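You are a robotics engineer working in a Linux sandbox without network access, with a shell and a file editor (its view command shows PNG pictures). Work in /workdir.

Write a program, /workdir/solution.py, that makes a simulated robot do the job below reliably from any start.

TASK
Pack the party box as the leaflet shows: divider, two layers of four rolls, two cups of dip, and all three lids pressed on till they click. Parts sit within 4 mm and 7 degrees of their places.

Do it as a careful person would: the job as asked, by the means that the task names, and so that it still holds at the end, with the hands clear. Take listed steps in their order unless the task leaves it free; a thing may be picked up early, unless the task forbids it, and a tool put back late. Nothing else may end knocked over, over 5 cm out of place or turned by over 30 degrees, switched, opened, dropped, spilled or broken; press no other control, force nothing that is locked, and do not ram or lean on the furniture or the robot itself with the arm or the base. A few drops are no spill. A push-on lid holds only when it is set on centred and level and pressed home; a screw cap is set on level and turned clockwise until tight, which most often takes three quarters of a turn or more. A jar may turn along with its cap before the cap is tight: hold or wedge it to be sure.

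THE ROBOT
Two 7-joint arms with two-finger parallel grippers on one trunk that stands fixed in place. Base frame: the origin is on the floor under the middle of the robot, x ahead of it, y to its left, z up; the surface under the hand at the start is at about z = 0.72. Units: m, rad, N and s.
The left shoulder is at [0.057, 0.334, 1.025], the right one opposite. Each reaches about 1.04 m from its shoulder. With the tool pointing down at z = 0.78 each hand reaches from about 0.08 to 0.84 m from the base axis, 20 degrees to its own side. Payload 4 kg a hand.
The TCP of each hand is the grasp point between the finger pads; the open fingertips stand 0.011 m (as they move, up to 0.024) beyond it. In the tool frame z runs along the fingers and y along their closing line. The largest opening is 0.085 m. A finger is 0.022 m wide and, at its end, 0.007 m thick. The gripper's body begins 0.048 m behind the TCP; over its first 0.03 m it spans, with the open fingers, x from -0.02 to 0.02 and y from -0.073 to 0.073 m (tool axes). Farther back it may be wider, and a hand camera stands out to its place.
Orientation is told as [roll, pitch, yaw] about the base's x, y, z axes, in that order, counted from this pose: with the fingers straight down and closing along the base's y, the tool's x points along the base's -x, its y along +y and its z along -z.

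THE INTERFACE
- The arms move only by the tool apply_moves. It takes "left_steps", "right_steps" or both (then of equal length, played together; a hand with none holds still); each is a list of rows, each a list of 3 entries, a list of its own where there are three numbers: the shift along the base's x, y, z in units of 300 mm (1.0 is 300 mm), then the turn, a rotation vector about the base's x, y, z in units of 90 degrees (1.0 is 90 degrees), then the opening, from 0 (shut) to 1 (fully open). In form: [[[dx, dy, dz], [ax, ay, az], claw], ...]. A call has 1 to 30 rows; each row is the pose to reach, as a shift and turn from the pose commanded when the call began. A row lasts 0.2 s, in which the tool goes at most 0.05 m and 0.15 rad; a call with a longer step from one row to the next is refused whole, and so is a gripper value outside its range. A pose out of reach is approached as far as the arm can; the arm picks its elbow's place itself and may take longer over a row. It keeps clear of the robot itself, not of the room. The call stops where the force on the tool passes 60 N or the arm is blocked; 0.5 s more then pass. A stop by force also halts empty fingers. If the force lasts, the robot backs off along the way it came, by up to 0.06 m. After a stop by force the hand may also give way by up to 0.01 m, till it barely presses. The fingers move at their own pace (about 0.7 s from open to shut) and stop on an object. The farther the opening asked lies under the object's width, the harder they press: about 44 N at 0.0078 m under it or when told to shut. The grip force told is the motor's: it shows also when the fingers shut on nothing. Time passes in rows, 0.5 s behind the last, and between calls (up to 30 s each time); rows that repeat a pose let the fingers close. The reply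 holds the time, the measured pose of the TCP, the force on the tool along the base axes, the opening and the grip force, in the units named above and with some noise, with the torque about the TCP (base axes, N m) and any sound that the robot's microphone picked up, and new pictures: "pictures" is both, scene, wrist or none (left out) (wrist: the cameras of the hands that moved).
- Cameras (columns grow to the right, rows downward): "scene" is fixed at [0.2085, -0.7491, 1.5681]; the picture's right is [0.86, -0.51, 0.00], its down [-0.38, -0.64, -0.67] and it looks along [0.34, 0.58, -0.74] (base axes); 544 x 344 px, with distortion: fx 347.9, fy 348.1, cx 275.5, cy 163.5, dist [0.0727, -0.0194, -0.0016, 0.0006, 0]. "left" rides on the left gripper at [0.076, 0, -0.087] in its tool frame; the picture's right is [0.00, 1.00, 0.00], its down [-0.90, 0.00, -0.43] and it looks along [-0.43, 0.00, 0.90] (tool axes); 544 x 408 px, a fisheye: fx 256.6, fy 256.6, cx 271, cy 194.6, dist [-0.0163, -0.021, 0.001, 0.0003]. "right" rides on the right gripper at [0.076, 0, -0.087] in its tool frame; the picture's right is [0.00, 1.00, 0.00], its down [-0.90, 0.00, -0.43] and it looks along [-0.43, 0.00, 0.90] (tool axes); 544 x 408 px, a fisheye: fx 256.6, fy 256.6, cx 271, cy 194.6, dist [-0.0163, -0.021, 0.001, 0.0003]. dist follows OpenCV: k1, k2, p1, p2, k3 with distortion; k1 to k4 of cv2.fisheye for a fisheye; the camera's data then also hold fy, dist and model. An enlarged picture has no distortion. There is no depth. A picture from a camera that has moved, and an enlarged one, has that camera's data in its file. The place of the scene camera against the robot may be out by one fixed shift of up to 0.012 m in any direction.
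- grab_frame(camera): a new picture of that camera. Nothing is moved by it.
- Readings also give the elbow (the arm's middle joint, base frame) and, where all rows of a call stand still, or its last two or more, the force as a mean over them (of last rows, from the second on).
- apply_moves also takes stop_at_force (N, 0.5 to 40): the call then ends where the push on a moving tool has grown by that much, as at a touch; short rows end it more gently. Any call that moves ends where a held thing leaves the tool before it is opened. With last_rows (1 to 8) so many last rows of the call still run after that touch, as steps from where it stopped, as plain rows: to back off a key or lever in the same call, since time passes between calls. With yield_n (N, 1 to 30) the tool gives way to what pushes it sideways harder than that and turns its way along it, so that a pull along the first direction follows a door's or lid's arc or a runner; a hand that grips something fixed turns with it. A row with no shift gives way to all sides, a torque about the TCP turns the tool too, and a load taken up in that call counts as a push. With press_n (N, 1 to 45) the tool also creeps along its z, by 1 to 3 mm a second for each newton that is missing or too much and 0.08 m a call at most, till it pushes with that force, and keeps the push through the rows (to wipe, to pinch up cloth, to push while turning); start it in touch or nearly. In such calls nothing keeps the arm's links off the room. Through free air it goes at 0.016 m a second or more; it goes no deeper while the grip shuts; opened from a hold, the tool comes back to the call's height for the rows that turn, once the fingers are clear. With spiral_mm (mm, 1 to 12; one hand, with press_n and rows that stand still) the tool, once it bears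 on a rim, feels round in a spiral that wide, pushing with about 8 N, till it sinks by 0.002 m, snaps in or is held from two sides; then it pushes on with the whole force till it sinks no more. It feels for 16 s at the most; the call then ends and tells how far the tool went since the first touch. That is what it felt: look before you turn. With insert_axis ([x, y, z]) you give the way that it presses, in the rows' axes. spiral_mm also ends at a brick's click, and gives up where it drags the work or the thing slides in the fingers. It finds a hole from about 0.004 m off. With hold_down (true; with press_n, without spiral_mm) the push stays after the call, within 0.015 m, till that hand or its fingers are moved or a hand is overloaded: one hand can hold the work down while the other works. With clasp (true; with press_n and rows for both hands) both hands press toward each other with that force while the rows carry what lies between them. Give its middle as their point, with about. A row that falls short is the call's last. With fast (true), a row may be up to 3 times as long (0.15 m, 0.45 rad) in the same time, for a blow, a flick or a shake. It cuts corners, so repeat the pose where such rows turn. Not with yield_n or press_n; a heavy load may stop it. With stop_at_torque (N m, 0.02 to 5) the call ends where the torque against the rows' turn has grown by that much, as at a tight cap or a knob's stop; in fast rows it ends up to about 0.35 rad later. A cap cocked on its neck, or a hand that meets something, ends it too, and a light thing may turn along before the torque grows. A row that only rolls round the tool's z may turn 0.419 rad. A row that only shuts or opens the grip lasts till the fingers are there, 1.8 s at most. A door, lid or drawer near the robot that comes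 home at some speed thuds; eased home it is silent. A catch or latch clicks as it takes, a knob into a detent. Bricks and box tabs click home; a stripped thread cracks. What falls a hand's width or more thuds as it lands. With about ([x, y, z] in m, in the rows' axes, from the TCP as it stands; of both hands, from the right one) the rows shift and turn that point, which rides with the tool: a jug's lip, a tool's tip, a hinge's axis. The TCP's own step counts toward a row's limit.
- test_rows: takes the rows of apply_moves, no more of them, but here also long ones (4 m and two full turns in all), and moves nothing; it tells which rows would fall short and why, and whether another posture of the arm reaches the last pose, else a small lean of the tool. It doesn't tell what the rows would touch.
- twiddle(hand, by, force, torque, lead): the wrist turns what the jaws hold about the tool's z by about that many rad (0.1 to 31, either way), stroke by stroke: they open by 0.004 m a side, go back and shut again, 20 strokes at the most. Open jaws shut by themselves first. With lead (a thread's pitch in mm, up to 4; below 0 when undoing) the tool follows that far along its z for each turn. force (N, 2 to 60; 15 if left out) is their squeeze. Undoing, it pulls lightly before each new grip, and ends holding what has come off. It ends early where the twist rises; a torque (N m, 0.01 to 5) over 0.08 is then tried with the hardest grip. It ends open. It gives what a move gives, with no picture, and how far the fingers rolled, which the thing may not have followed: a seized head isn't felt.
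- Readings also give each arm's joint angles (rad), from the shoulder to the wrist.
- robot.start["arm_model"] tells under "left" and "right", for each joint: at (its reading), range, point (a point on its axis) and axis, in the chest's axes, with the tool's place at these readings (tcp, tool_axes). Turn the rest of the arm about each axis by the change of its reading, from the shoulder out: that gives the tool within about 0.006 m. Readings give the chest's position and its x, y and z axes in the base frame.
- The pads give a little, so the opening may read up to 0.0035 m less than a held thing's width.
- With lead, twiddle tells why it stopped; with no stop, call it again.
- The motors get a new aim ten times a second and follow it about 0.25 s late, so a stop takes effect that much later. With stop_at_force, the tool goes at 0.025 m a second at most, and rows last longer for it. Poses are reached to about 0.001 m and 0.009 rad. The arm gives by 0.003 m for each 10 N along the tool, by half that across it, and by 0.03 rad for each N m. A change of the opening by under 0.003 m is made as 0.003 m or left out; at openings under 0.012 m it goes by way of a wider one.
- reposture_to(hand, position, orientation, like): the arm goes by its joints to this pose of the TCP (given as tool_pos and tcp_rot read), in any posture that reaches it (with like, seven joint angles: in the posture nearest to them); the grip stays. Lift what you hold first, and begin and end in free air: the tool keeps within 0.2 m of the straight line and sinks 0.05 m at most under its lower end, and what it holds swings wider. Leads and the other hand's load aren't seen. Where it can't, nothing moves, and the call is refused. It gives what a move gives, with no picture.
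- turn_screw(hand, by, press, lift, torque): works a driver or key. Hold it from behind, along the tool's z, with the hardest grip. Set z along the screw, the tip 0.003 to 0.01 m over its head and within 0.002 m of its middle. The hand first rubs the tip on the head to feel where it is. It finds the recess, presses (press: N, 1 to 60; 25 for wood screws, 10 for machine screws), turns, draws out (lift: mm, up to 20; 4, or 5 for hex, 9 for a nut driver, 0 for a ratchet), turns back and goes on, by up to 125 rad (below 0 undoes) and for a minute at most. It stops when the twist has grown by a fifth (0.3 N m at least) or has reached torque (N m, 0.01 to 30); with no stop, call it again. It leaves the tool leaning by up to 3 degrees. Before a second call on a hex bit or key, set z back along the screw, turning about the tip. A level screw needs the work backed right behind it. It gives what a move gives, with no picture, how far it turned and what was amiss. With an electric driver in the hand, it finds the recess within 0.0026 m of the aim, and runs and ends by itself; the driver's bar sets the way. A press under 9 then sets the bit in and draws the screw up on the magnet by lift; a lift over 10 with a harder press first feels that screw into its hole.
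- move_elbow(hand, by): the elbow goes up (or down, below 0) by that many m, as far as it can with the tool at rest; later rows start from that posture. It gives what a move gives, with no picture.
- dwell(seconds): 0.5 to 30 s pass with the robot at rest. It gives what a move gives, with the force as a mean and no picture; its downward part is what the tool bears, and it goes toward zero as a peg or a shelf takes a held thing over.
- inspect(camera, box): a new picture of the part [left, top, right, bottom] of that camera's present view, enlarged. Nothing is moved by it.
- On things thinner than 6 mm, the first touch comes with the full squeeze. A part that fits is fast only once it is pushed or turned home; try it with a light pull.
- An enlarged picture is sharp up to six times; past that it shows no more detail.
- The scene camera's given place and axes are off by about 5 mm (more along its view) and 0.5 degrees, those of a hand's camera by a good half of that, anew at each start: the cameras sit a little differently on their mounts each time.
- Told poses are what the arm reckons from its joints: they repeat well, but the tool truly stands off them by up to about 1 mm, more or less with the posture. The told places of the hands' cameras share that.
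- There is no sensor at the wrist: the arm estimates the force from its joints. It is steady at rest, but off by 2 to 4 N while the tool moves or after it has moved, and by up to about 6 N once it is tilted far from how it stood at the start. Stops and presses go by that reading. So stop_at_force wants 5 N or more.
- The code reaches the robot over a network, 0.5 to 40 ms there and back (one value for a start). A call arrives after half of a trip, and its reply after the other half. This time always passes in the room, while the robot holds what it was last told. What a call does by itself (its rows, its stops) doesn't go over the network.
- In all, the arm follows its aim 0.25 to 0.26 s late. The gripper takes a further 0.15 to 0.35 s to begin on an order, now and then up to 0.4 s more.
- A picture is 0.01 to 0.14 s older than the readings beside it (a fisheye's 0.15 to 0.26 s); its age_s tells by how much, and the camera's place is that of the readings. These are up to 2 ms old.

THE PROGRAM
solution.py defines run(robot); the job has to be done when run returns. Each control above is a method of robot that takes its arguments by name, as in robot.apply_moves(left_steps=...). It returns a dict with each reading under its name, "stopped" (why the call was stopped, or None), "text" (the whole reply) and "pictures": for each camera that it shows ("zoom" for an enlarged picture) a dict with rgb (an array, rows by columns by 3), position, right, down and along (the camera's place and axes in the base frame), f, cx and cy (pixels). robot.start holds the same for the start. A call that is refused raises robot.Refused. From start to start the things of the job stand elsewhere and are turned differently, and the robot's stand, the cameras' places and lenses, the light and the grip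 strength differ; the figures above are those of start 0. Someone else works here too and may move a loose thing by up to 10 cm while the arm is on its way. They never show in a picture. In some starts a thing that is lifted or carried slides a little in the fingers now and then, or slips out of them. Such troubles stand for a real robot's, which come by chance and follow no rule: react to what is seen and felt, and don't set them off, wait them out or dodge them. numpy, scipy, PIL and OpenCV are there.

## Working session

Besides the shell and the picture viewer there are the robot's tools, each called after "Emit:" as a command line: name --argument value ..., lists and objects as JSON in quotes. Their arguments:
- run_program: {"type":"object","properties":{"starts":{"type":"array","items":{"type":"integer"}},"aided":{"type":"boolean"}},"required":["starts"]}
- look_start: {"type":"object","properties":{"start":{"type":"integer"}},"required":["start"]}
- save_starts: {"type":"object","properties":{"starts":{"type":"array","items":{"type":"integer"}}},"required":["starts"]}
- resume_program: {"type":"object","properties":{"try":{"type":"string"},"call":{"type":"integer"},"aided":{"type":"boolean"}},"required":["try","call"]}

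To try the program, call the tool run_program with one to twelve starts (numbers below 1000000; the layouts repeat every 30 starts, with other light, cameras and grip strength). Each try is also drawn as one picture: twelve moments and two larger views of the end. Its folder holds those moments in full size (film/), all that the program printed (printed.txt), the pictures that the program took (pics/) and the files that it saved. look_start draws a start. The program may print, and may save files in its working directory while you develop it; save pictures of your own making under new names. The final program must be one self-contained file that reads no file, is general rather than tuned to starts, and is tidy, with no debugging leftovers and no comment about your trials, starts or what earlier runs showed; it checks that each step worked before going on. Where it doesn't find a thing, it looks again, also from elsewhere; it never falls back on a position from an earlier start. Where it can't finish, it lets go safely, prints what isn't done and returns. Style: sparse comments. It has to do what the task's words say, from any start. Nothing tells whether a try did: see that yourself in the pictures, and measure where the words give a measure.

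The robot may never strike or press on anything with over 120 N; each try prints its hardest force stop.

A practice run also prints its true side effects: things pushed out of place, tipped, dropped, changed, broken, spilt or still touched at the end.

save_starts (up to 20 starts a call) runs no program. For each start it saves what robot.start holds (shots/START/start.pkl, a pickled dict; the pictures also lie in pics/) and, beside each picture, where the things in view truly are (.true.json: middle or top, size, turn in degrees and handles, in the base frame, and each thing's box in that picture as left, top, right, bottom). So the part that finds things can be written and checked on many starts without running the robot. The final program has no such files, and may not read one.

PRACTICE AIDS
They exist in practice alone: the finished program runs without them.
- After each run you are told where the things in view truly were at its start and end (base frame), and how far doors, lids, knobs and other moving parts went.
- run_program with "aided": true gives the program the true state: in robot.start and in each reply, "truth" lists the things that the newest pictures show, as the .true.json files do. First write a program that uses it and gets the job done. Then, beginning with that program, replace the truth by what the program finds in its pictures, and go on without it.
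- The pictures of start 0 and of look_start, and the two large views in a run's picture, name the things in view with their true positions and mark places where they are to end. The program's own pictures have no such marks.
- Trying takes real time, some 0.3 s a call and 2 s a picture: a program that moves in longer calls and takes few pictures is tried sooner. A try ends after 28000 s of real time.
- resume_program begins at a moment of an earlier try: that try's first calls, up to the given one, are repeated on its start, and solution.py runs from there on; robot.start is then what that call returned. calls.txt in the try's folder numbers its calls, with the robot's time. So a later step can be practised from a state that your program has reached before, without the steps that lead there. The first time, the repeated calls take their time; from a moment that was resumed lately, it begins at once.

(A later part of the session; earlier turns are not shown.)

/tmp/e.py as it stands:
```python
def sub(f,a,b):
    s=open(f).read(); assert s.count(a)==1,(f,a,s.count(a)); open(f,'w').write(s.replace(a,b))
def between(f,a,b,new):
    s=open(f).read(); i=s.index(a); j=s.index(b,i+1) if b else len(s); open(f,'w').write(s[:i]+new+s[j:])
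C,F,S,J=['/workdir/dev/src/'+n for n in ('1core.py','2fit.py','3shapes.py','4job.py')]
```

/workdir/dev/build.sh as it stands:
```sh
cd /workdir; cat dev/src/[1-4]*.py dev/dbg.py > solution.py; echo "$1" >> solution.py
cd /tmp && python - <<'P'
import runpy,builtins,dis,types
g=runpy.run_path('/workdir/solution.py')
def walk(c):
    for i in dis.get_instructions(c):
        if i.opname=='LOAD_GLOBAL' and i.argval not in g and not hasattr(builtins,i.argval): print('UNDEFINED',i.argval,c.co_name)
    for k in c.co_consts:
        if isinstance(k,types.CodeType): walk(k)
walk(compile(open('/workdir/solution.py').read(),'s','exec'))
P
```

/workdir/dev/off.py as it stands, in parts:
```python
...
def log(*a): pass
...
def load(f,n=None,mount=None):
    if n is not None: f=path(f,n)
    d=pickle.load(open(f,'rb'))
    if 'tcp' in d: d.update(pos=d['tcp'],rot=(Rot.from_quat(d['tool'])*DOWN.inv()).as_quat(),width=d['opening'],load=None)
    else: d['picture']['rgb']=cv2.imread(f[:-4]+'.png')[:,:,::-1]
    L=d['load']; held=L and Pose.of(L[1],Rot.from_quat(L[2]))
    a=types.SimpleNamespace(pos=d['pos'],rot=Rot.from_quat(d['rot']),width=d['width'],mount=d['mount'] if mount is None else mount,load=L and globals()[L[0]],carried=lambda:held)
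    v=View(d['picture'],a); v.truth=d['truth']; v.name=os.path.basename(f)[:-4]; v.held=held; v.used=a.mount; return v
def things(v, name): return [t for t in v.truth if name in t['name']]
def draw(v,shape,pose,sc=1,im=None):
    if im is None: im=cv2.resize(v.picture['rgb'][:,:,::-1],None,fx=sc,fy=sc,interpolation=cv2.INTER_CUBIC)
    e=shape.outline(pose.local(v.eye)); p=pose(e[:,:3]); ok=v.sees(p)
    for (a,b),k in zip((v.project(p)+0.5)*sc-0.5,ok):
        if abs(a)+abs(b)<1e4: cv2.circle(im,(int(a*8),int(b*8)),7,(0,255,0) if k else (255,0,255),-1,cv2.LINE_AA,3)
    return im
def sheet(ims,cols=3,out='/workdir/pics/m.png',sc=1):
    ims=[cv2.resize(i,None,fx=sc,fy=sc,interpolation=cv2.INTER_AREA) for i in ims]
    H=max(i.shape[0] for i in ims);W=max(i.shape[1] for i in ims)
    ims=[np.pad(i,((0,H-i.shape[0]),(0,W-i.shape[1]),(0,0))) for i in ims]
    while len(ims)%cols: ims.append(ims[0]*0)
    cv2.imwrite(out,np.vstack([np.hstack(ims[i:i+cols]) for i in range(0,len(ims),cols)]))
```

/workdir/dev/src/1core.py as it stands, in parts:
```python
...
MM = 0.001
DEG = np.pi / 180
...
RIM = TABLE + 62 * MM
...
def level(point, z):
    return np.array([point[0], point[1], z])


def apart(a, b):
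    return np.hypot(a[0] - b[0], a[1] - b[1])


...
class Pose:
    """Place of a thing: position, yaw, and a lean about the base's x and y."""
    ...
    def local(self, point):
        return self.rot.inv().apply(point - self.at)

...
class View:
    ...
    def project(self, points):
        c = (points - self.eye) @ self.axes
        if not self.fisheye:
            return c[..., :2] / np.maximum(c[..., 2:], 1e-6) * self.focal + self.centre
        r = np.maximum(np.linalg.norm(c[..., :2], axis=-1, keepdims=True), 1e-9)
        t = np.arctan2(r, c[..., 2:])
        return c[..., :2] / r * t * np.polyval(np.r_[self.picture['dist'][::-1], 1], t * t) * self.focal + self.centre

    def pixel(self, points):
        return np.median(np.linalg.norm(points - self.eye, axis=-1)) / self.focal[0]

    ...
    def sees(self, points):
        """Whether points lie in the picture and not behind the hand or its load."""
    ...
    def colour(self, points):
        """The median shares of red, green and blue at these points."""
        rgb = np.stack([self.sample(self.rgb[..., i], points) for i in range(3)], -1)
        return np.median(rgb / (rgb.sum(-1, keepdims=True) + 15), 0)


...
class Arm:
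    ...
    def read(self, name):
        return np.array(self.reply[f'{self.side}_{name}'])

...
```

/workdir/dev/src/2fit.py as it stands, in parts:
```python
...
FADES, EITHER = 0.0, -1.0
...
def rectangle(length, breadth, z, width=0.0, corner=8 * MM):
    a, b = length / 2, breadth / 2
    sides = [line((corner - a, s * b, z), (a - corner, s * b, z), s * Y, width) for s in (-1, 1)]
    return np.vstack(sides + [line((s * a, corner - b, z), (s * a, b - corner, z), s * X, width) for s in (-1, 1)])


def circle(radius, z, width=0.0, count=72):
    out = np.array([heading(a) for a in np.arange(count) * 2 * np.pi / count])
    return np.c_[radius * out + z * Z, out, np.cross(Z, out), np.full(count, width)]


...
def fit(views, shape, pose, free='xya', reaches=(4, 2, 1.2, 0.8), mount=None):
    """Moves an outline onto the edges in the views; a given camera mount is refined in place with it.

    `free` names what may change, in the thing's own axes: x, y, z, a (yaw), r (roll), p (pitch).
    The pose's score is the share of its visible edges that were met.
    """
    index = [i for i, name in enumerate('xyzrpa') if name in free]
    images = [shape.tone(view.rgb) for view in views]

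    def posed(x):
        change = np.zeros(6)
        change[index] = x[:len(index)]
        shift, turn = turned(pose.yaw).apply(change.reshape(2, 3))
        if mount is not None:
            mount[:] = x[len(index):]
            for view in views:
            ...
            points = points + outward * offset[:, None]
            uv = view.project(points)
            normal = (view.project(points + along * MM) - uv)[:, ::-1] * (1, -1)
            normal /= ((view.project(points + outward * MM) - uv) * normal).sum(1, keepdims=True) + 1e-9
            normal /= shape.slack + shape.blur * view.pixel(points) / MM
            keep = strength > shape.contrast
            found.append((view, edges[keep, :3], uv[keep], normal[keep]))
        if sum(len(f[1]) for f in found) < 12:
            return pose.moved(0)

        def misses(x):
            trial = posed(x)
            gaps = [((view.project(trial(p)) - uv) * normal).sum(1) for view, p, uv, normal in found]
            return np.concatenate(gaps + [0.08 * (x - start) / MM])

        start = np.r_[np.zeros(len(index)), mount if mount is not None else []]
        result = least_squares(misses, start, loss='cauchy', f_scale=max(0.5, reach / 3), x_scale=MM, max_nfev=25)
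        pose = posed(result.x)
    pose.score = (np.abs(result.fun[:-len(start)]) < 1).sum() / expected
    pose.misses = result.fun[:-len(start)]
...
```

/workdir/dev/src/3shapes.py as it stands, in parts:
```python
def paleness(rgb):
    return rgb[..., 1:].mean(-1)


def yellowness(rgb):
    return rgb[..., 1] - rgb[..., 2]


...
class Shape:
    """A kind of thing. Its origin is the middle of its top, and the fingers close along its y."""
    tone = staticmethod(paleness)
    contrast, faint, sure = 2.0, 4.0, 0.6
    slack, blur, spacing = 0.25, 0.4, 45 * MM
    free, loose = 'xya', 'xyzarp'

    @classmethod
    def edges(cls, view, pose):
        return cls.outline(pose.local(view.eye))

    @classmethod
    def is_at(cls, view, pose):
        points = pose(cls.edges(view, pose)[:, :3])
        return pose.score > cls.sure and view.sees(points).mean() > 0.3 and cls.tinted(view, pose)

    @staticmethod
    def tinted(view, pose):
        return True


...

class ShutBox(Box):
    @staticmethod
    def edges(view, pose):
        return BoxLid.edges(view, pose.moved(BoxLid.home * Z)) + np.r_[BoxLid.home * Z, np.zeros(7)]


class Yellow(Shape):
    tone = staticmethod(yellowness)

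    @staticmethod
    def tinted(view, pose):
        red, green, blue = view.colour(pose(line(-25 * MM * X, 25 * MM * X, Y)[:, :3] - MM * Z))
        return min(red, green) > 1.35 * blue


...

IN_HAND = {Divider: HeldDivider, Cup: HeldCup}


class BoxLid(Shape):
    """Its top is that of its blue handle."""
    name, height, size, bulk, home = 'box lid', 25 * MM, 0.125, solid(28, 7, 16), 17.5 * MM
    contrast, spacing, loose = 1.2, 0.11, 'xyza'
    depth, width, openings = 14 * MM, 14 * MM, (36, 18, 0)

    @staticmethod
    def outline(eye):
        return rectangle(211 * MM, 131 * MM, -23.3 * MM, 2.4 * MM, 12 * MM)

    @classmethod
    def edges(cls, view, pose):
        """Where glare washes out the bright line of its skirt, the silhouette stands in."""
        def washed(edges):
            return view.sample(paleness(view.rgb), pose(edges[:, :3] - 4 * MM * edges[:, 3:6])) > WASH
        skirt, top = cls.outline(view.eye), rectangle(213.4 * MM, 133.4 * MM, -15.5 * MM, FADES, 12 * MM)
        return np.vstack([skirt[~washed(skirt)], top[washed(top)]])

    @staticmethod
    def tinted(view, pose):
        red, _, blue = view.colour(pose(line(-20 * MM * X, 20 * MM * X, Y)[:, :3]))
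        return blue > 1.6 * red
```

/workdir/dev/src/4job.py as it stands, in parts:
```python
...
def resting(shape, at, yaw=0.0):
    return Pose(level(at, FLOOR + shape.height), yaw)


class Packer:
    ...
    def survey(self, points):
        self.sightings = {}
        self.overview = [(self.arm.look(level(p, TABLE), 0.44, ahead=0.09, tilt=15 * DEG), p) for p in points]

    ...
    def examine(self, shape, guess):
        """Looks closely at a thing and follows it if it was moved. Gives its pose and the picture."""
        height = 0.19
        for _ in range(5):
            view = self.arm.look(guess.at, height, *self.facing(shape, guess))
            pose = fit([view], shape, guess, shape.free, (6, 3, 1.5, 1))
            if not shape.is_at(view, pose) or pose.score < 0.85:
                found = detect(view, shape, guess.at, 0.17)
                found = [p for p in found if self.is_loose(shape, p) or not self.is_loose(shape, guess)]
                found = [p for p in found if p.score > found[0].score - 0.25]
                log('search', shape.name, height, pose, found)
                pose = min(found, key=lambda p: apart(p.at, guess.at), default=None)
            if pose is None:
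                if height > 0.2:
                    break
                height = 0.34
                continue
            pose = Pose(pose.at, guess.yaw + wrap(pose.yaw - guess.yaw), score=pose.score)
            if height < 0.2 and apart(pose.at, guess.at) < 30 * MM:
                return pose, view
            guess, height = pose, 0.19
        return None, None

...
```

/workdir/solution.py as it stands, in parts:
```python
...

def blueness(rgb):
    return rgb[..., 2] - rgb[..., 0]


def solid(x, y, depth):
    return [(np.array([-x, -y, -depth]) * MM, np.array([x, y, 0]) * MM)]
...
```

```bash
cd /workdir; cp dev/old/src_ctx8a/* dev/src/; cat > /tmp/a.py <<'E'
exec(open('/workdir/dev/off.py').read())
L=pickle.load(open('/tmp/lids.pkl','rb'))
class G(BoxLid):
    tone=staticmethod(lambda rgb: 100*np.log(paleness(rgb)+20))
    @staticmethod
    def outline(eye): return rectangle(213.4 * MM, 133.4 * MM, -15.5 * MM, FADES, 12 * MM)
class G2(G):
    tone=staticmethod(paleness)
for d,kind,f,g,ft in L:
    if kind!='box' and 'start7' not in d: continue
    v=load(f); p=Pose(*ft[:3]); out=[]
    b=things(v,'party box') if v.truth else None
    if kind=='box' and b: p=Pose(level(b[0]['centre'],RIM+BoxLid.home+1*MM),b[0]['yaw']*DEG)
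    for sh in (BoxLid,G,G2):
        q=fit([v],sh,p,'xyzarp' if kind=='box' else 'xyza',(4,2.5,1.5,1)); out.append(f'{np.round(p.local(q.at)/MM,1)} t{q.tilt/DEG:.1f} s{q.score:.2f}')
    print(d[-8:],kind,v.name[:8],*out,sep=' | ')
E
python /tmp/a.py
```

```text
7_start0 | box | 130r_exa | [ 1.1  1.1 -0.6] t0.9 s0.95 | [ 1.4 -0.4  0.2] t0.3 s1.00 | [ 2.2 -0.1 -2.9] t1.9 s0.82
7_start0 | box | 131r_poi | [ 1.6  2.3 -0.2] t1.8 s0.91 | [ 1.3 -0.8  0.2] t0.8 s1.00 | [ 1.  -0.9 -0.2] t0.8 s1.00
7_start0 | box | 132r_exa | [ 1.7  0.6 -1.3] t0.1 s0.99 | [ 1.7 -0.5 -1.2] t0.4 s0.98 | [-0.1  0.2 -3.6] t1.2 s0.91
_start22 | box | 126r_exa | [ 0.7  1.7 -1. ] t0.7 s0.97 | [0.7 0.4 0.2] t0.2 s1.00 | [ 0.3  0.7 -2.5] t1.2 s0.82
_start22 | box | 127r_pic | [2.  2.4 0.1] t1.6 s0.83 | [0.6 0.4 0.4] t0.5 s0.98 | [ 0.2  0.4 -0. ] t0.5 s0.97
9_start1 | box | 127r_exa | [-0.5  1.  -1. ] t0.6 s0.89 | [-0.2 -0.4 -0. ] t0.7 s0.95 | [-0.2 -1.  -0.8] t1.4 s0.85
9_start1 | box | 128r_poi | [ 0.4  2.2 -0.7] t0.6 s0.89 | [-0.2 -0.2  0.1] t0.7 s1.00 | [-0.4 -0.5 -0.3] t1.0 s1.00
9_start1 | box | 129r_exa | [-1.1  0.3 -1.4] t0.5 s0.98 | [-0.6 -0.8 -1.1] t0.8 s0.94 | [-0.5 -1.3 -1.7] t1.4 s0.89
9_start2 | box | 132r_exa | [-0.9  1.4 -0.9] t0.6 s0.94 | [-1.  -0.1  0.3] t0.9 s0.94 | [-1.  -0.6 -0.4] t1.4 s0.86
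9_start2 | box | 133r_poi | [ 0.8  1.3 -0.6] t0.3 s0.94 | [-0.1 -0.1  0.2] t0.3 s1.00 | [-0.4 -0.1 -0.2] t0.2 s1.00
9_start2 | box | 134r_exa | [ 0.  -0.2 -1.3] t0.2 s0.98 | [ 0.6 -1.3 -0.8] t0.9 s0.93 | [ 0.6 -1.8 -1.7] t1.4 s0.87
9_start4 | box | 121r_exa | [ 0.2  0.5 -1.2] t0.7 s0.98 | [ 1.6  1.2 -1.2] t2.9 s0.80 | [ 3.5 -0.3 -3.2] t1.4 s0.87
9_start4 | box | 122r_poi | [ 1.1 -0.4  0.1] t1.2 s0.93 | [-0.1 -0.8  0.4] t0.4 s1.00 | [-0.6 -1.2 -0.1] t1.0 s1.00
9_start4 | box | 123r_exa | [ 0.3  0.4 -1.4] t0.2 s0.95 | [ 0.8 -0.2 -0.8] t0.1 s0.95 | [ 3.5  0.  -4.1] t1.1 s0.84
9_start6 | box | 122r_exa | [-0.1  1.  -1.2] t1.1 s0.96 | [-1.  -0.8 -0.1] t1.0 s0.85 | [-1.6 -0.3 -2.6] t0.6 s0.94
9_start6 | box | 123r_poi | [-0.4 -5.6 -3.4] t6.4 s0.82 | [-0.4 -0.9  0.2] t0.8 s0.99 | [-0.7 -1.4 -0.3] t1.4 s1.00
9_start6 | box | 124r_exa | [-1.   0.6 -1.4] t0.2 s0.97 | [-1.2 -0.5 -1.4] t0.6 s0.92 | [-1.2 -1.2 -2.1] t1.3 s0.81
9_start8 | box | 132r_exa | [-0.4  1.6 -1. ] t1.0 s0.94 | [-0.2  0.  -0.1] t0.6 s0.96 | [-1.7  0.4 -2.4] t0.8 s0.99
9_start8 | box | 133r_poi | [ 0.8  1.4 -0.9] t0.1 s0.93 | [ 0.3 -0.7  0.1] t1.0 s1.00 | [-0.  -0.6 -0.3] t0.9 s1.00
9_start8 | box | 134r_exa | [-0.7  1.  -1.4] t0.2 s1.00 | [-0.8  0.1 -1.2] t0.4 s0.99 | [-2.5  0.4 -3.6] t0.8 s0.99
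_start14 | box | 117r_exa | [-0.4  1.4 -1.4] t0.6 s0.95 | [-0.3  0.4 -0. ] t0.3 s0.97 | [ 0.5  0.2 -3.2] t2.0 s0.87
_start14 | box | 118r_poi | [ 0.6  0.6 -0.3] t1.1 s0.91 | [-0.4 -0.2  0.1] t0.9 s1.00 | [-0.8 -0.9 -0.5] t1.7 s1.00
_start14 | box | 119r_exa | [-0.1  0.8 -1.7] t0.1 s0.97 | [-0.2 -0.1 -1.3] t0.4 s0.95 | [-1.5  0.3 -4. ] t0.7 s0.89
5_start3 | box | 116r_exa | [ 0.6  0.3 -1.1] t1.4 s0.90 | [ 0.5 -1.4  0.1] t0.5 s0.98 | [-1.1 -1.  -2.3] t1.0 s0.96
5_start3 | box | 117r_poi | [ 1.8 -1.1 -0.5] t1.3 s0.95 | [ 0.6 -1.4 -0.2] t0.6 s0.98 | [ 0.3 -1.7 -0.5] t1.0 s0.98
5_start3 | box | 118r_exa | [-0.5 -0.8 -1.3] t0.2 s1.00 | [-0.5 -1.8 -1.1] t0.2 s0.99 | [-1.6 -1.4 -3.7] t0.8 s0.90
5_start5 | box | 117r_exa | [-0.5  1.6 -1.4] t0.5 s0.99 | [-0.5  0.3 -0.2] t0.6 s0.96 | [-0.2 -0.2 -0.9] t1.0 s0.79
5_start5 | box | 118r_poi | [ 0.8  2.2 -1. ] t0.4 s0.95 | [-0.2  1.1 -0. ] t0.5 s0.98 | [-0.5  1.2 -0.5] t0.6 s0.98
5_start5 | box | 119r_exa | [-0.4  1.1 -1.6] t0.0 s1.00 | [-0.1 -0.1 -1.6] t1.2 s0.89 | [ 0.  -0.6 -2.4] t1.7 s0.86
5_start7 | tray | 111r_exa | [-0. -0. -0.] t0.0 s0.95 | [ 0.1  0.5 -1. ] t0.0 s0.73 | [ 1.5  0.2 -3.7] t0.0 s0.81
5_start7 | tray | 112r_pic | [-0. -0. -0.] t0.0 s0.92 | [ 0.5 -0.1 -1.9] t0.0 s0.85 | [ 0.9 -2.8 -1.1] t0.0 s0.68
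5_start7 | held | 113r_exa | [ 0. -0.  0.] t0.1 s0.99 | [-0.1 -0.1 -0.4] t0.1 s1.00 | [-0.1 -0.  -0.7] t0.1 s1.00
5_start7 | held | 114r_app | [0. 0. 0.] t0.1 s0.99 | [-0.  -0.  -0.4] t0.1 s1.00 | [ 0.   0.  -0.7] t0.1 s1.00
5_start7 | box | 115r_exa | [ 0.1 -1.4  1. ] t0.5 s0.39 | [-0.  -1.7  0.3] t1.0 s0.92 | [ 0.2 -2.  -0.6] t1.5 s0.87
5_start7 | box | 116r_exa | [ 0.2 -4.6 -5.7] t4.6 s0.77 | [ 0.2 -0.9  0. ] t0.5 s1.00 | [ 0.3 -1.2 -2.2] t0.1 s1.00
5_start7 | box | 117r_exa | [ 1.  -1.5  0.4] t0.3 s0.42 | [ 0.  -1.8  0.3] t0.7 s0.95 | [ 0.2 -2.1 -0.3] t0.9 s0.91
5_start7 | box | 118r_exa | [-0.2 -4.1 -6.2] t3.7 s0.75 | [ 0.1 -0.8 -0.1] t0.3 s1.00 | [ 0.2 -1.1 -2.2] t0.0 s1.00
5_start7 | box | 119r_exa | [ 0.  -1.  -0.1] t0.3 s0.45 | [ 0.1 -1.9  0.2] t1.0 s0.89 | [ 0.1 -2.2 -0.5] t1.2 s0.89
```

```bash
cd /workdir; ls shots | tr '\n' ' '; cat > /tmp/a.py <<'E'
exec(open('/workdir/dev/off.py').read())
fs=[glob.glob(f'/workdir/shots/{s}/pics/*scene.png')[0] for s in range(100,140)]
sheet([cv2.imread(f) for f in fs],8,sc=0.4)
E
python /tmp/a.py
```

```text
0 1 10 100 101 102 103 104 105 106 107 108 109 11 110 111 112 113 114 115 116 117 118 119 12 120 121 122 123 124 125 126 127 128 129 13 130 131 132 133 134 135 136 137 138 139 14 15 16 17 18 19 2 20 21 22 23 24 25 26 27 28 29 3 4 5 6 7 8 9 
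```

View /workdir/pics/m.png

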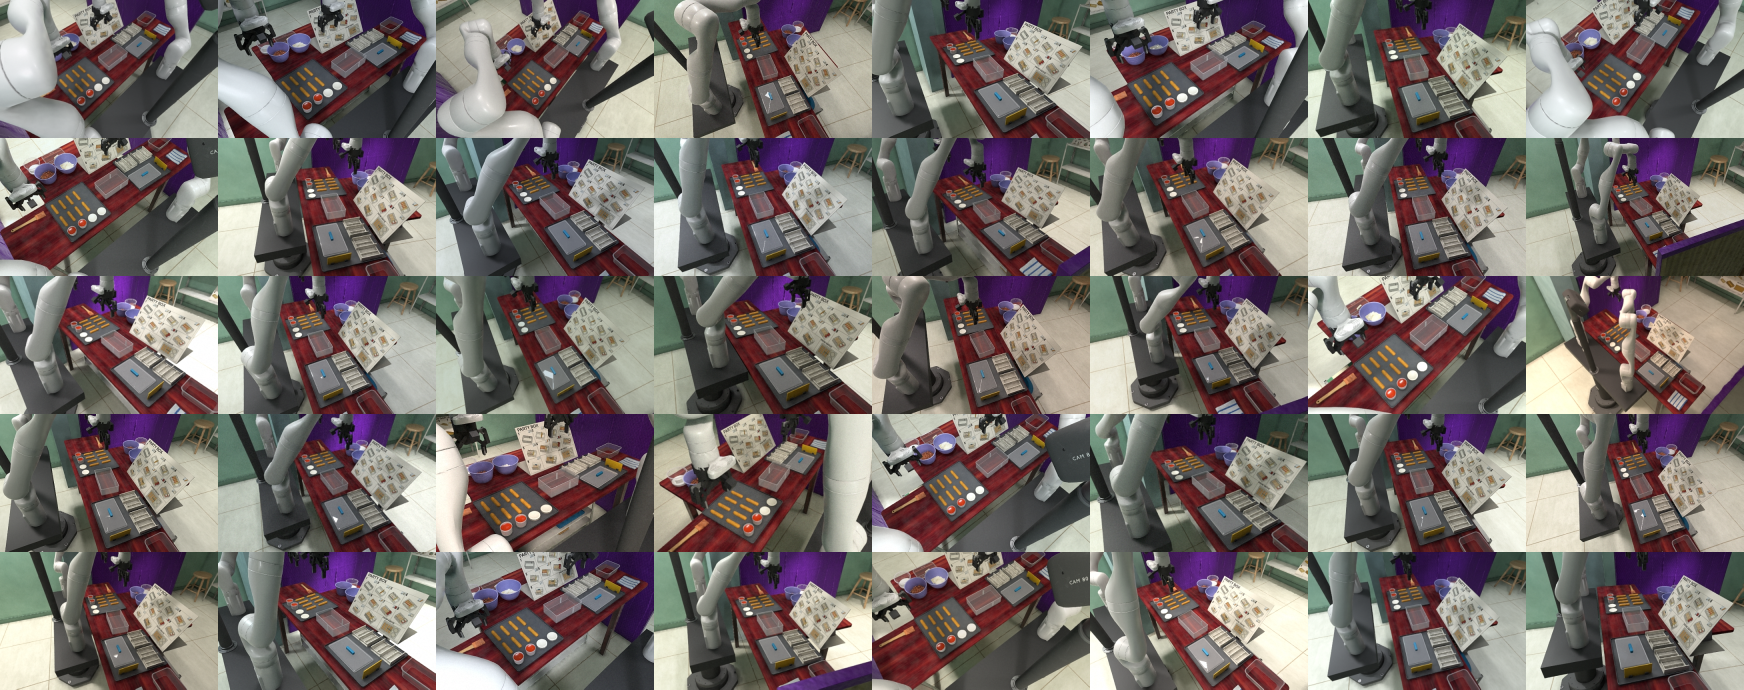

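```bash
cd /workdir; cat > /tmp/ed.py <<'E'
exec(open('/tmp/e.py').read())
sub(F,'''    index = [i for i, name in enumerate('xyzrpa') if name in free]
''','''    first, index = pose, [i for i, name in enumerate('xyzrpa') if name in free]
''')
sub(F,'''    return pose


def search''','''    if shape.stand_in and pose.score < 0.8:
        return max(pose, fit(views, shape.stand_in, first, free, reaches), key=lambda pose: pose.score)
    return pose


def search''')
sub(S,'''def blueness(rgb):
    return rgb[..., 2] - rgb[..., 0]


''','')
sub(S,'''def yellowness(''','''def log_paleness(rgb):
    return 100 * np.log(paleness(rgb) + 20)


def yellowness(''')
sub(S,'''    free, loose = 'xya', 'xyzarp'

''','''    free, loose, stand_in = 'xya', 'xyzarp', None

''')
between(S,'class ShutBox','class Yellow','')
sub(S,'''IN_HAND = {Divider: HeldDivider, Cup: HeldCup}


class BoxLid(Shape):
    """Its top is that of its blue handle."""
''','''class GlaringLid(Shape):
    """The box lid's silhouette, which shows even where glare washes out the bright line of its skirt."""
    tone = staticmethod(log_paleness)

    @staticmethod
    def outline(eye):
        return rectangle(213.4 * MM, 133.4 * MM, -15.5 * MM, FADES, 12 * MM)


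class BoxLid(Shape):
    """Its top is that of its blue handle."""
''')
sub(S,"contrast, spacing, loose = 1.2, 0.11, 'xyza'","contrast, spacing, loose, stand_in = 1.2, 0.11, 'xyza', GlaringLid")
open(S,'a').write('''

class ShutBox(GlaringLid):
    @staticmethod
    def outline(eye):
        return GlaringLid.outline(eye) + np.r_[(BoxLid.home + MM) * Z, np.zeros(7)]


IN_HAND = {Divider: HeldDivider, Cup: HeldCup}
''')
E
python /tmp/ed.py; cat > /tmp/a.py <<'E'
exec(open('/workdir/dev/off.py').read())
L=pickle.load(open('/tmp/lids.pkl','rb'))
for d,kind,f,g,ft in L:
    if kind!='box' : continue
    v=load(f); p=Pose(*ft[:3]); out=[]
    b=things(v,'party box') if v.truth else None
    if kind=='box' and b: p=Pose(level(b[0]['centre'],RIM+BoxLid.home),b[0]['yaw']*DEG)
    if 'poi' in v.name:
        q=fit([v],ShutBox,Pose(level(p.at,RIM),p.yaw),'xya',(2.5,1.2,.8)); out.append(f'{np.round(p.local(q.at)/MM,1)} s{q.score:.2f}')
    else:
        q=fit([v],BoxLid,p,'xya',(6,3,1.5,1)); out.append(f'{np.round(p.local(q.at)/MM,1)} s{q.score:.2f} {BoxLid.is_at(v,q)}')
        q=fit([v],BoxLid,q,'xyzarp',(4,2.5,1.5,1)); out.append(f'{np.round(p.local(q.at)/MM,1)} t{q.tilt/DEG:.1f} s{q.score:.2f}')
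    print(d[-8:],v.name[:8],*out,sep=' | ')
E
python /tmp/a.py
```

```text
7_start0 | 130r_exa | [1.2 0.3 0. ] s0.85 True | [1.1 1.1 0.4] t0.9 s0.95
7_start0 | 131r_poi | [  1.3  -0.2 -17.5] s1.00
7_start0 | 132r_exa | [1.7 0.5 0. ] s1.00 True | [ 1.7  0.6 -0.3] t0.1 s0.99
_start22 | 126r_exa | [0.6 1.1 0. ] s0.95 True | [ 0.7  1.7 -0. ] t0.7 s0.97
_start22 | 127r_pic | [1.1 1.8 0. ] s0.85 True | [2.  2.4 1.1] t1.6 s0.83
9_start1 | 127r_exa | [-0.3  0.7  0. ] s0.88 True | [-0.5  1.  -0. ] t0.6 s0.89
9_start1 | 128r_poi | [ -0.3   0.4 -17.5] s1.00
9_start1 | 129r_exa | [-0.5  0.5  0. ] s0.96 True | [-1.1  0.3 -0.4] t0.5 s0.98
9_start2 | 132r_exa | [-1.   0.9  0. ] s0.94 True | [-0.9  1.4  0.1] t0.6 s0.94
9_start2 | 133r_poi | [ -0.1   0.1 -17.5] s1.00
9_start2 | 134r_exa | [ 0.2 -0.1  0. ] s0.98 True | [ 0.  -0.2 -0.3] t0.2 s0.98
9_start4 | 121r_exa | [ 0. -0.  0.] s0.98 True | [ 0.2  0.5 -0.2] t0.7 s0.98
9_start4 | 122r_poi | [ -0.1  -0.4 -17.5] s1.00
9_start4 | 123r_exa | [0.5 0.4 0. ] s0.95 True | [ 0.3  0.4 -0.4] t0.2 s0.95
9_start6 | 122r_exa | [-0.3  0.3  0. ] s0.90 True | [-0.1  1.  -0.2] t1.1 s0.96
9_start6 | 123r_poi | [ -0.6  -0.4 -17.5] s1.00
9_start6 | 124r_exa | [-0.9  0.5  0. ] s0.98 True | [-1.   0.6 -0.4] t0.2 s0.97
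9_start8 | 132r_exa | [-0.2  0.9  0. ] s0.94 True | [-0.4  1.6 -0. ] t1.0 s0.94
9_start8 | 133r_poi | [  0.2   0.1 -17.5] s1.00
9_start8 | 134r_exa | [-0.5  0.9  0. ] s1.00 True | [-0.7  1.  -0.4] t0.2 s1.00
_start14 | 117r_exa | [-0.4  1.   0. ] s0.95 True | [-0.4  1.4 -0.4] t0.6 s0.95
_start14 | 118r_poi | [ -0.5   0.5 -17.5] s1.00
_start14 | 119r_exa | [-0.2  0.7  0. ] s0.97 True | [-0.1  0.8 -0.7] t0.1 s0.97
5_start3 | 116r_exa | [ 0.6 -0.6  0. ] s0.88 True | [ 0.6  0.3 -0.1] t1.4 s0.91
5_start3 | 117r_poi | [  0.6  -0.9 -17.5] s0.99
5_start3 | 118r_exa | [-0.3 -0.9  0. ] s1.00 True | [-0.5 -0.8 -0.3] t0.2 s1.00
5_start5 | 117r_exa | [-0.4  1.3  0. ] s0.99 True | [-0.5  1.6 -0.4] t0.5 s0.99
5_start5 | 118r_poi | [ -0.3   0.8 -17.5] s0.98
5_start5 | 119r_exa | [-0.3  1.2  0. ] s1.00 True | [-0.4  1.1 -0.6] t0.0 s1.00
5_start7 | 115r_exa | [-0.8 -1.2  0. ] s0.83 True | [-0.  -1.7  1.3] t1.0 s0.92
5_start7 | 116r_exa | [ 0.4 -1.2  0. ] s1.00 True | [ 0.2 -0.9  1. ] t0.5 s1.00
5_start7 | 117r_exa | [-0.7 -1.6  0. ] s0.81 True | [ 0.  -1.8  1.3] t0.7 s0.95
5_start7 | 118r_exa | [ 0.2 -1.   0. ] s1.00 True | [ 0.1 -0.8  0.9] t0.3 s1.00
5_start7 | 119r_exa | [-0.8 -1.5  0. ] s0.81 True | [ 0.1 -1.9  1.2] t1.0 s0.89
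```

```bash
cd /workdir; cat > /tmp/ed.py <<'E'
exec(open('/tmp/e.py').read())
sub(J,'''            if not shape.is_at(view, pose) or pose.score < 0.85:
''','''            pose = pose if shape.is_at(view, pose) else None
            if not pose or pose.score < 0.85:
''')
sub(J,"key=lambda p: apart(p.at, guess.at), default=None)\n            if pose is None:\n                if height","key=lambda p: apart(p.at, guess.at), default=pose)\n            if pose is None:\n                if height")
E
python /tmp/ed.py; bash dev/build.sh ""
```

```text
(no output)
```

Emit:
run_program --starts '[7,12,123,102,19,22]' --aided true

```text
start 7: the program ran to its end; ended at 736 s after 581 calls; force stops 0; side effects: none; picture: runs/048_start7/film.png
truly, at the start (base frame, m): party box middle [0.517, -0.081, 0.751], turned -86.0 degrees; divider middle [0.455, -0.487, 0.751], turned -90.0 degrees; fluted liner middle [0.618, -0.295, 0.737], turned -90.0 degrees; fried party roll middle [0.621, 0.332, 0.734], turned 1.0 degrees; fried party roll middle [0.622, 0.277, 0.734], turned 1.0 degrees; fried party roll middle [0.623, 0.222, 0.734], turned 1.0 degrees; fried party roll middle [0.625, 0.167, 0.734], turned 1.0 degrees; fluted liner middle [0.618, -0.445, 0.737], turned -90.0 degrees; fried party roll middle [0.514, 0.33, 0.734], turned 1.0 degrees; fried party roll middle [0.515, 0.275, 0.734], turned 1.0 degrees; fried party roll middle [0.516, 0.22, 0.734], turned 1.0 degrees; fried party roll middle [0.518, 0.165, 0.734], turned 1.0 degrees; dip cup middle [0.422, 0.322, 0.742], turned -89.0 degrees; dip cup middle [0.424, 0.249, 0.742], turned -89.0 degrees; cup lid middle [0.425, 0.176, 0.728], turned -89.0 degrees; cup lid middle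 [0.427, 0.103, 0.728], turned -89.0 degrees
truly, at the end (base frame, m): party box middle [0.52, -0.082, 0.751], turned -85.0 degrees; divider middle [0.523, -0.118, 0.751], turned -85.0 degrees; fluted liner middle [0.517, -0.047, 0.763], turned -85.0 degrees; fried party roll middle [0.516, -0.001, 0.762], turned 7.0 degrees; fried party roll middle [0.52, -0.064, 0.762], turned 6.0 degrees; fluted liner middle [0.518, -0.048, 0.737], turned -86.0 degrees; fried party roll middle [0.516, -0.031, 0.762], turned 5.0 degrees; fried party roll middle [0.52, -0.092, 0.762], turned 5.0 degrees; dip cup middle [0.496, -0.151, 0.742], turned -84.0 degrees; dip cup middle [0.556, -0.147, 0.742], turned -129.0 degrees; cup lid middle [0.556, -0.147, 0.758], turned -39.0 degrees; cup lid middle [0.496, -0.151, 0.758], turned -26.0 degrees; party box lid middle [0.52, -0.082, 0.789], turned -85.0 degrees
The box is packed and all three lids clicked.

start 12: the program ran to its end; ended at 823 s after 662 calls; force stops 0; side effects: none; picture: runs/048_start12/film.png
truly, at the start (base frame, m): party box middle [0.383, -0.193, 0.751], turned -94.0 degrees; divider middle [0.305, -0.587, 0.751], turned -90.0 degrees; fluted liner middle [0.468, -0.395, 0.737], turned -90.0 degrees; fried party roll middle [0.463, 0.232, 0.734], turned 0.0 degrees; fried party roll middle [0.463, 0.177, 0.734], turned 0.0 degrees; fried party roll middle [0.463, 0.122, 0.734], turned 0.0 degrees; fried party roll middle [0.463, 0.067, 0.734], turned 0.0 degrees; fluted liner middle [0.468, -0.545, 0.737], turned -90.0 degrees; fried party roll middle [0.356, 0.232, 0.734], turned 0.0 degrees; fried party roll middle [0.356, 0.177, 0.734], turned 0.0 degrees; fried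 party roll middle [0.356, 0.122, 0.734], turned 0.0 degrees; fried party roll middle [0.356, 0.067, 0.734], turned 0.0 degrees; dip cup middle [0.264, 0.227, 0.742], turned -90.0 degrees; dip cup middle [0.264, 0.154, 0.742], turned -90.0 degrees; cup lid middle [0.264, 0.081, 0.728], turned -90.0 degrees; cup lid middle [0.264, 0.008, 0.728], turned -90.0 degrees
truly, at the end (base frame, m): party box middle [0.384, -0.193, 0.751], turned -94.0 degrees; divider middle [0.382, -0.228, 0.751], turned -94.0 degrees; fluted liner middle [0.386, -0.159, 0.763], turned -93.0 degrees; fried party roll middle [0.389, -0.114, 0.762], turned -3.0 degrees; fried party roll middle [0.385, -0.174, 0.762], turned -4.0 degrees; fried party roll middle [0.389, -0.114, 0.736], turned -4.0 degrees; fried party roll middle [0.385, -0.173, 0.736], turned -4.0 degrees; fluted liner middle [0.388, -0.16, 0.737], turned -94.0 degrees; fried party roll middle [0.388, -0.143, 0.762], turned -4.0 degrees; fried party roll middle [0.382, -0.207, 0.762], turned -4.0 degrees; fried party roll middle [0.387, -0.142, 0.736], turned -4.0 degrees; fried party roll middle [0.383, -0.208, 0.736], turned -4.0 degrees; dip cup middle [0.41, -0.264, 0.742], turned -139.0 degrees; dip cup middle [0.352, -0.259, 0.742], turned -60.0 degrees; cup lid middle [0.41, -0.264, 0.758], turned -49.0 degrees; cup lid middle [0.352, -0.259, 0.758], turned -36.0 degrees
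The box is packed and all three lids clicked.

start 123: the program ran to its end; ended at 728 s after 585 calls; force stops 0; side effects: none; picture: runs/048_start123/film.png
truly, at the start (base frame, m): party box middle [0.385, -0.13, 0.751], turned -90.0 degrees; divider middle [0.307, -0.529, 0.751], turned -88.0 degrees; fluted liner middle [0.464, -0.332, 0.737], turned -88.0 degrees; fried party roll middle [0.458, 0.274, 0.734], turned 1.0 degrees; fried party roll middle [0.459, 0.219, 0.734], turned 1.0 degrees; fried party roll middle [0.46, 0.164, 0.734], turned 1.0 degrees; fried party roll middle [0.461, 0.109, 0.734], turned 1.0 degrees; fluted liner middle [0.469, -0.482, 0.737], turned -88.0 degrees; fried party roll middle [0.351, 0.273, 0.734], turned 1.0 degrees; fried party roll middle [0.352, 0.218, 0.734], turned 1.0 degrees; fried party roll middle [0.353, 0.163, 0.734], turned 1.0 degrees; fried party roll middle [0.354, 0.108, 0.734], turned 1.0 degrees; dip cup middle [0.259, 0.266, 0.742], turned -89.0 degrees; dip cup middle [0.26, 0.193, 0.742], turned -89.0 degrees; cup lid middle [0.261, 0.12, 0.728], turned -89.0 degrees; cup lid middle [0.262, 0.047, 0.728], turned -89.0 degrees
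truly, at the end (base frame, m): party box middle [0.387, -0.129, 0.751], turned -90.0 degrees; divider middle [0.388, -0.164, 0.751], turned -90.0 degrees; fluted liner middle [0.386, -0.094, 0.737], turned -90.0 degrees; fried party roll middle [0.385, -0.048, 0.762], turned 0.0 degrees; fried party roll middle [0.387, -0.112, 0.762], turned 0.0 degrees; fluted liner middle [0.39, -0.095, 0.763], turned -90.0 degrees; fried party roll middle [0.387, -0.079, 0.762], turned 1.0 degrees; fried party roll middle [0.388, -0.142, 0.762], turned 2.0 degrees; dip cup middle [0.359, -0.198, 0.742], turned -90.0 degrees; dip cup middle [0.416, -0.2, 0.742], turned -131.0 degrees; cup lid middle [0.416, -0.2, 0.758], turned -43.0 degrees; cup lid middle [0.359, -0.198, 0.758], turned -134.0 degrees; party box lid middle [0.387, -0.129, 0.789], turned -90.0 degrees
The box is packed and all three lids clicked.

start 102: the program ran to its end; ended at 764 s after 624 calls; force stops 0; side effects: none; picture: runs/048_start102/film.png
truly, at the start (base frame, m): party box middle [0.383, -0.193, 0.751], turned -94.0 degrees; divider middle [0.305, -0.587, 0.751], turned -90.0 degrees; fluted liner middle [0.468, -0.395, 0.737], turned -90.0 degrees; fried party roll middle [0.463, 0.232, 0.734], turned 0.0 degrees; fried party roll middle [0.463, 0.177, 0.734], turned 0.0 degrees; fried party roll middle [0.463, 0.122, 0.734], turned 0.0 degrees; fried party roll middle [0.463, 0.067, 0.734], turned 0.0 degrees; fluted liner middle [0.468, -0.545, 0.737], turned -90.0 degrees; fried party roll middle [0.356, 0.232, 0.734], turned 0.0 degrees; fried party roll middle [0.356, 0.177, 0.734], turned 0.0 degrees; fried party roll middle [0.356, 0.122, 0.734],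 turned 0.0 degrees; fried party roll middle [0.356, 0.067, 0.734], turned 0.0 degrees; dip cup middle [0.264, 0.227, 0.742], turned -90.0 degrees; dip cup middle [0.264, 0.154, 0.742], turned -90.0 degrees; cup lid middle [0.264, 0.081, 0.728], turned -90.0 degrees; cup lid middle [0.264, 0.008, 0.728], turned -90.0 degrees
truly, at the end (base frame, m): party box middle [0.386, -0.192, 0.751], turned -94.0 degrees; divider middle [0.383, -0.227, 0.751], turned -94.0 degrees; fluted liner middle [0.388, -0.158, 0.737], turned -94.0 degrees; fried party roll middle [0.392, -0.113, 0.762], turned -4.0 degrees; fried party roll middle [0.387, -0.173, 0.762], turned -4.0 degrees; fried party roll middle [0.392, -0.111, 0.736], turned -4.0 degrees; fried party roll middle [0.388, -0.173, 0.736], turned -3.0 degrees; fluted liner middle [0.39, -0.158, 0.763], turned -93.0 degrees; fried party roll middle [0.389, -0.141, 0.762], turned -4.0 degrees; fried party roll middle [0.385, -0.204, 0.762], turned -4.0 degrees; fried party roll middle [0.391, -0.142, 0.736], turned -5.0 degrees; fried party roll middle [0.386, -0.205, 0.736], turned -4.0 degrees; dip cup middle [0.412, -0.262, 0.742], turned -138.0 degrees; dip cup middle [0.352, -0.259, 0.742], turned -61.0 degrees; cup lid middle [0.412, -0.262, 0.758], turned -49.0 degrees; cup lid middle [0.352, -0.259, 0.758], turned -34.0 degrees
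The box is packed and all three lids clicked.

start 19: the program ran to its end; ended at 664 s after 505 calls; force stops 0; side effects: none; picture: runs/048_start19/film.png
truly, at the start (base frame, m): party box middle [0.385, -0.18, 0.751], turned -90.0 degrees; divider middle [0.305, -0.587, 0.751], turned -90.0 degrees; fluted liner middle [0.468, -0.395, 0.737], turned -90.0 degrees; fried party roll middle [0.474, 0.227, 0.734], turned -1.0 degrees; fried party roll middle [0.473, 0.172, 0.734], turned -1.0 degrees; fried party roll middle [0.472, 0.117, 0.734], turned -1.0 degrees; fried party roll middle [0.471, 0.062, 0.734], turned -1.0 degrees; fluted liner middle [0.468, -0.545, 0.737], turned -90.0 degrees; fried party roll middle [0.367, 0.228, 0.734], turned -1.0 degrees; fried party roll middle [0.366, 0.173, 0.734], turned -1.0 degrees; fried party roll middle [0.365, 0.118, 0.734], turned -1.0 degrees; fried party roll middle [0.364, 0.063, 0.734], turned -1.0 degrees; dip cup middle [0.275, 0.224, 0.742], turned -91.0 degrees; dip cup middle [0.274, 0.151, 0.742], turned -91.0 degrees; cup lid middle [0.273, 0.078, 0.728], turned -91.0 degrees; cup lid middle [0.271, 0.005, 0.728], turned -91.0 degrees
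truly, at the end (base frame, m): party box middle [0.385, -0.18, 0.751], turned -90.0 degrees; divider middle [0.386, -0.215, 0.751], turned -90.0 degrees; fluted liner middle [0.385, -0.145, 0.763], turned -90.0 degrees; fried party roll middle [0.386, -0.129, 0.762], turned 0.0 degrees; fried party roll middle [0.386, -0.161, 0.762], turned 0.0 degrees; fried party roll middle [0.387, -0.096, 0.736], turned 0.0 degrees; fried party roll middle [0.386, -0.161, 0.736], turned 0.0 degrees; fluted liner middle [0.385, -0.145, 0.737], turned -90.0 degrees; fried party roll middle [0.385, -0.097, 0.762], turned 0.0 degrees; fried party roll middle [0.384, -0.192, 0.762], turned 0.0 degrees; fried party roll middle [0.386, -0.13, 0.736], turned 0.0 degrees; fried party roll middle [0.385, -0.19, 0.736], turned 0.0 degrees; dip cup middle [0.416, -0.248, 0.742], turned -137.0 degrees; dip cup middle [0.274, 0.151, 0.742], turned -91.0 degrees; cup lid middle [0.273, 0.078, 0.728], turned -91.0 degrees; cup lid middle [0.271, 0.005, 0.728], turned -91.0 degrees
Stopped: no cup to be found. Not done: cup 2, cup lid 1, cup lid 2, box lid

start 22: the program ran to its end; ended at 765 s after 590 calls; force stops 0; side effects: none; picture: runs/048_start22/film.png
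truly, at the start (base frame, m): party box middle [0.559, -0.242, 0.751], turned -97.0 degrees; divider middle [0.505, -0.637, 0.751], turned -90.0 degrees; fluted liner middle [0.668, -0.445, 0.737], turned -90.0 degrees; fried party roll middle [0.657, 0.175, 0.734], turned 1.0 degrees; fried party roll middle [0.658, 0.12, 0.734], turned 1.0 degrees; fried party roll middle [0.66, 0.065, 0.734], turned 1.0 degrees; fried party roll middle [0.661, 0.01, 0.734], turned 1.0 degrees; fluted liner middle [0.668, -0.595, 0.737], turned -90.0 degrees; fried party roll middle [0.55, 0.172, 0.734], turned 1.0 degrees; fried party roll middle [0.551, 0.117, 0.734], turned 1.0 degrees; fried party roll middle [0.553, 0.062, 0.734], turned 1.0 degrees; fried party roll middle [0.554, 0.007, 0.734], turned 1.0 degrees; dip cup middle [0.458, 0.164, 0.742], turned -89.0 degrees; dip cup middle [0.46, 0.091, 0.742], turned -89.0 degrees; cup lid middle [0.462, 0.018, 0.728], turned -89.0 degrees; cup lid middle [0.463, -0.055, 0.728], turned -89.0 degrees
truly, at the end (base frame, m): party box middle [0.563, -0.242, 0.751], turned -97.0 degrees; divider middle [0.559, -0.277, 0.751], turned -97.0 degrees; fluted liner middle [0.566, -0.207, 0.763], turned -97.0 degrees; fried party roll middle [0.573, -0.16, 0.762], turned -7.0 degrees; fried party roll middle [0.57, -0.193, 0.762], turned -7.0 degrees; fried party roll middle [0.567, -0.223, 0.762], turned -6.0 degrees; fluted liner middle [0.566, -0.207, 0.737], turned -97.0 degrees; fried party roll middle [0.56, -0.253, 0.762], turned -7.0 degrees; dip cup middle [0.525, -0.306, 0.742], turned -140.0 degrees; dip cup middle [0.584, -0.312, 0.742], turned -137.0 degrees; cup lid middle [0.584, -0.312, 0.758], turned -50.0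 degrees; cup lid middle [0.525, -0.306, 0.758], turned -35.0 degrees; party box lid middle [0.563, -0.242, 0.789], turned -97.0 degrees
The box is packed and all three lids clicked.
```

```bash
cd /workdir; ls runs | tail -8; tail -32 runs/048_start19/log.txt | cut -c1-220
```

```text
045_start5
045_start7
048_start102
048_start12
048_start123
048_start19
048_start22
048_start7
060 CHECK roll [-11.8   1.9 -20. ] 0.2 1.0 true (-12 1 -20 a0 t0) (-10 -0 -46 a0 t0)
060 == roll 2 of layer 2 439.4
062   top 1.0
062 near roll [472.5 171.7 734.0 a179.1 s1.00] [-0.2  0.   0. ] pitch 0
062 grip 0.0196 0.5
064 CHECK roll [ 19.6   0.2 -20. ] -0.2 1.0 true (19 -1 -20 a0 t0) (19 -1 -46 a0 t0)
064 == roll 3 of layer 2 481.7
066   top 1.1
066 near roll [473.2 226.6 734.0 a179.0 s1.00] [-0.6 -0.1  0. ] pitch 0
066 grip 0.0196 0.3
068 CHECK roll [ 51.3  -0.  -20. ] 0.2 1.0 true (51 -1 -20 a0 t0) (50 -1 -46 a0 t0)
068 == roll 4 of layer 2 522.8
070   top 0.3
070 near roll [366.5 228.4 734.0 a179.1 s1.00] [0.3 0.2 0. ] pitch 0
070 grip 0.0196 0.7
072 CHECK roll [ 84.    0.6 -20. ] 0.1 1.0 true (84 -2 -46 a0 t72) (83 0 -20 a0 t29)
072 == cup 1 564.7
072 sighted cup 0 []
074 sighted cup 0 []
074   elbow right 13 [-32.   5.   9.]
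077 sighted cup 1 [[273.0 225.0 760.0 a0.0 s0.64]]
079   top 1.3
079 near cup [274.6 222.9 760.0 a225.0 s0.97] [-0.2 -0.9  0. ] pitch 0
079 grip 0.0492 11.4
082 release [-68.3 -29.6 -23. ] [-0.1  0.4]
084 cup [-67.73 -30.51] 0.97
084 == cup 2 617.8
086 sighted cup 0 []
086   elbow right 32 [-77.   8.  28.]
089 sighted cup 0 []
092 sighted cup 0 []
092   elbow right 237 [109. 340. 230.]
```

```bash
cd /workdir; ls runs/048_start19/*survey*.png; cat > /tmp/a.py <<'E'
exec(open('/workdir/dev/off.py').read())
ims=[]
for f in sorted(glob.glob('/workdir/runs/048_start19/*survey.pkl')):
    v=load(f); out=[]
    for c in ((0.275,0.224),(0.274,0.151)):
        p=resting(Cup,c)
        if not v.sees(p.at[None])[0]: continue
        q=fit([v],Cup,p,'xy',(4,2,1.2)); s=search(v,Cup,p.at,0.3,16)
        out.append(f'{q} d{apart(q.at,p.at)*1e3:.1f} px{v.pixel(p.at[None])*1e3:.2f} col{v.colour(q(circle(14*MM,-7*MM)[:,:3])).round(2)} rank{[i for i,x in enumerate(s) if apart(x.at,p.at)<0.008]}')
        uv=v.project(p.at).astype(int); im=draw(v,Cup,q,6); a,b=uv*6
        if c[1]<0.2: ims.append(im[max(b-180,0):b+180,max(a-180,0):a+180])
    print(v.name,*out,sep=' | ')
sheet(ims,4)
E
python /tmp/a.py
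```

```text
runs/048_start19/001r_survey.png
runs/048_start19/014r_survey.png
runs/048_start19/015r_survey.png
runs/048_start19/073r_survey.png
runs/048_start19/074r_survey.png
runs/048_start19/075r_survey.png
runs/048_start19/076r_survey.png
runs/048_start19/077r_survey.png
runs/048_start19/085r_survey.png
runs/048_start19/086r_survey.png
runs/048_start19/087r_survey.png
runs/048_start19/088r_survey.png
runs/048_start19/089r_survey.png
runs/048_start19/090r_survey.png
runs/048_start19/091r_survey.png
runs/048_start19/092r_survey.png
001r_survey | [279.24 224.95 760.00 a0.00 s0.47] d4.3 px2.39 col[0.56 0.22 0.16] rank[1] | [279.14 148.88 760.00 a0.00 s0.50] d5.6 px2.20 col[0.57 0.22 0.16] rank[2]
014r_survey | [275.56 230.72 760.00 a0.00 s0.44] d6.7 px3.13 col[0.49 0.25 0.22] rank[2] | [273.92 148.40 760.00 a0.00 s0.42] d2.6 px2.89 col[0.49 0.25 0.22] rank[3]
015r_survey | [275.22 225.97 760.00 a0.00 s0.60] d2.0 px1.68 col[0.57 0.22 0.15] rank[2] | [274.61 152.13 760.00 a0.00 s0.55] d1.3 px1.64 col[0.57 0.21 0.15] rank[3]
073r_survey | [276.16 229.93 760.00 a0.00 s0.39] d6.0 px3.12 col[0.48 0.25 0.22] rank[2] | [273.65 155.34 760.00 a0.00 s0.42] d4.4 px2.89 col[0.52 0.24 0.2 ] rank[3]
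074r_survey | [275.44 226.02 760.00 a0.00 s0.58] d2.1 px1.68 col[0.59 0.21 0.14] rank[2] | [275.01 151.98 760.00 a0.00 s0.55] d1.4 px1.64 col[0.57 0.22 0.16] rank[3]
075r_survey | [272.04 153.47 760.00 a0.00 s0.44] d3.2 px3.34 col[0.47 0.26 0.23] rank[3]
076r_survey | [273.87 228.11 760.00 a0.00 s0.46] d4.3 px2.36 col[0.56 0.23 0.16] rank[0] | [274.76 151.98 760.00 a0.00 s0.49] d1.2 px2.18 col[0.55 0.23 0.17] rank[1, 3]
077r_survey | [272.95 225.02 760.00 a0.00 s0.64] d2.3 px1.76 col[0.58 0.21 0.15] rank[0]
085r_survey | [266.78 223.23 760.00 a0.00 s0.27] d8.3 px3.12 col[0.39 0.27 0.27] rank[] | [274.06 155.70 760.00 a0.00 s0.44] d4.7 px2.89 col[0.52 0.24 0.19] rank[2]
086r_survey | [273.98 224.57 760.00 a0.00 s0.08] d1.2 px1.68 col[0.3  0.31 0.32] rank[] | [274.86 152.05 760.00 a0.00 s0.54] d1.4 px1.64 col[0.57 0.22 0.15] rank[2]
087r_survey | [272.41 146.69 760.00 a0.00 s0.37] d4.6 px3.34 col[0.46 0.27 0.23] rank[3]
088r_survey | [270.44 218.90 760.00 a0.00 s0.12] d6.8 px2.35 col[0.3  0.31 0.32] rank[] | [272.02 153.51 760.00 a0.00 s0.65] d3.2 px2.17 col[0.58 0.22 0.15] rank[1]
089r_survey | [268.28 233.15 760.00 a0.00 s0.15] d11.3 px1.76 col[0.3  0.31 0.32] rank[] | [271.73 151.22 760.00 a0.00 s0.57] d2.3 px1.78 col[0.57 0.22 0.16] rank[0]
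090r_survey | [275.00 224.00 760.00 a0.00 s0.00] d0.0 px1.61 col[0.31 0.32 0.32] rank[] | [273.05 152.30 760.00 a0.00 s0.53] d1.6 px1.63 col[0.61 0.21 0.14] rank[2]
091r_survey | [275.00 224.00 760.00 a0.00 s0.00] d0.0 px2.25 col[0.3  0.31 0.32] rank[] | [275.38 152.35 760.00 a0.00 s0.53] d1.9 px2.06 col[0.62 0.21 0.12] rank[2]
092r_survey
```

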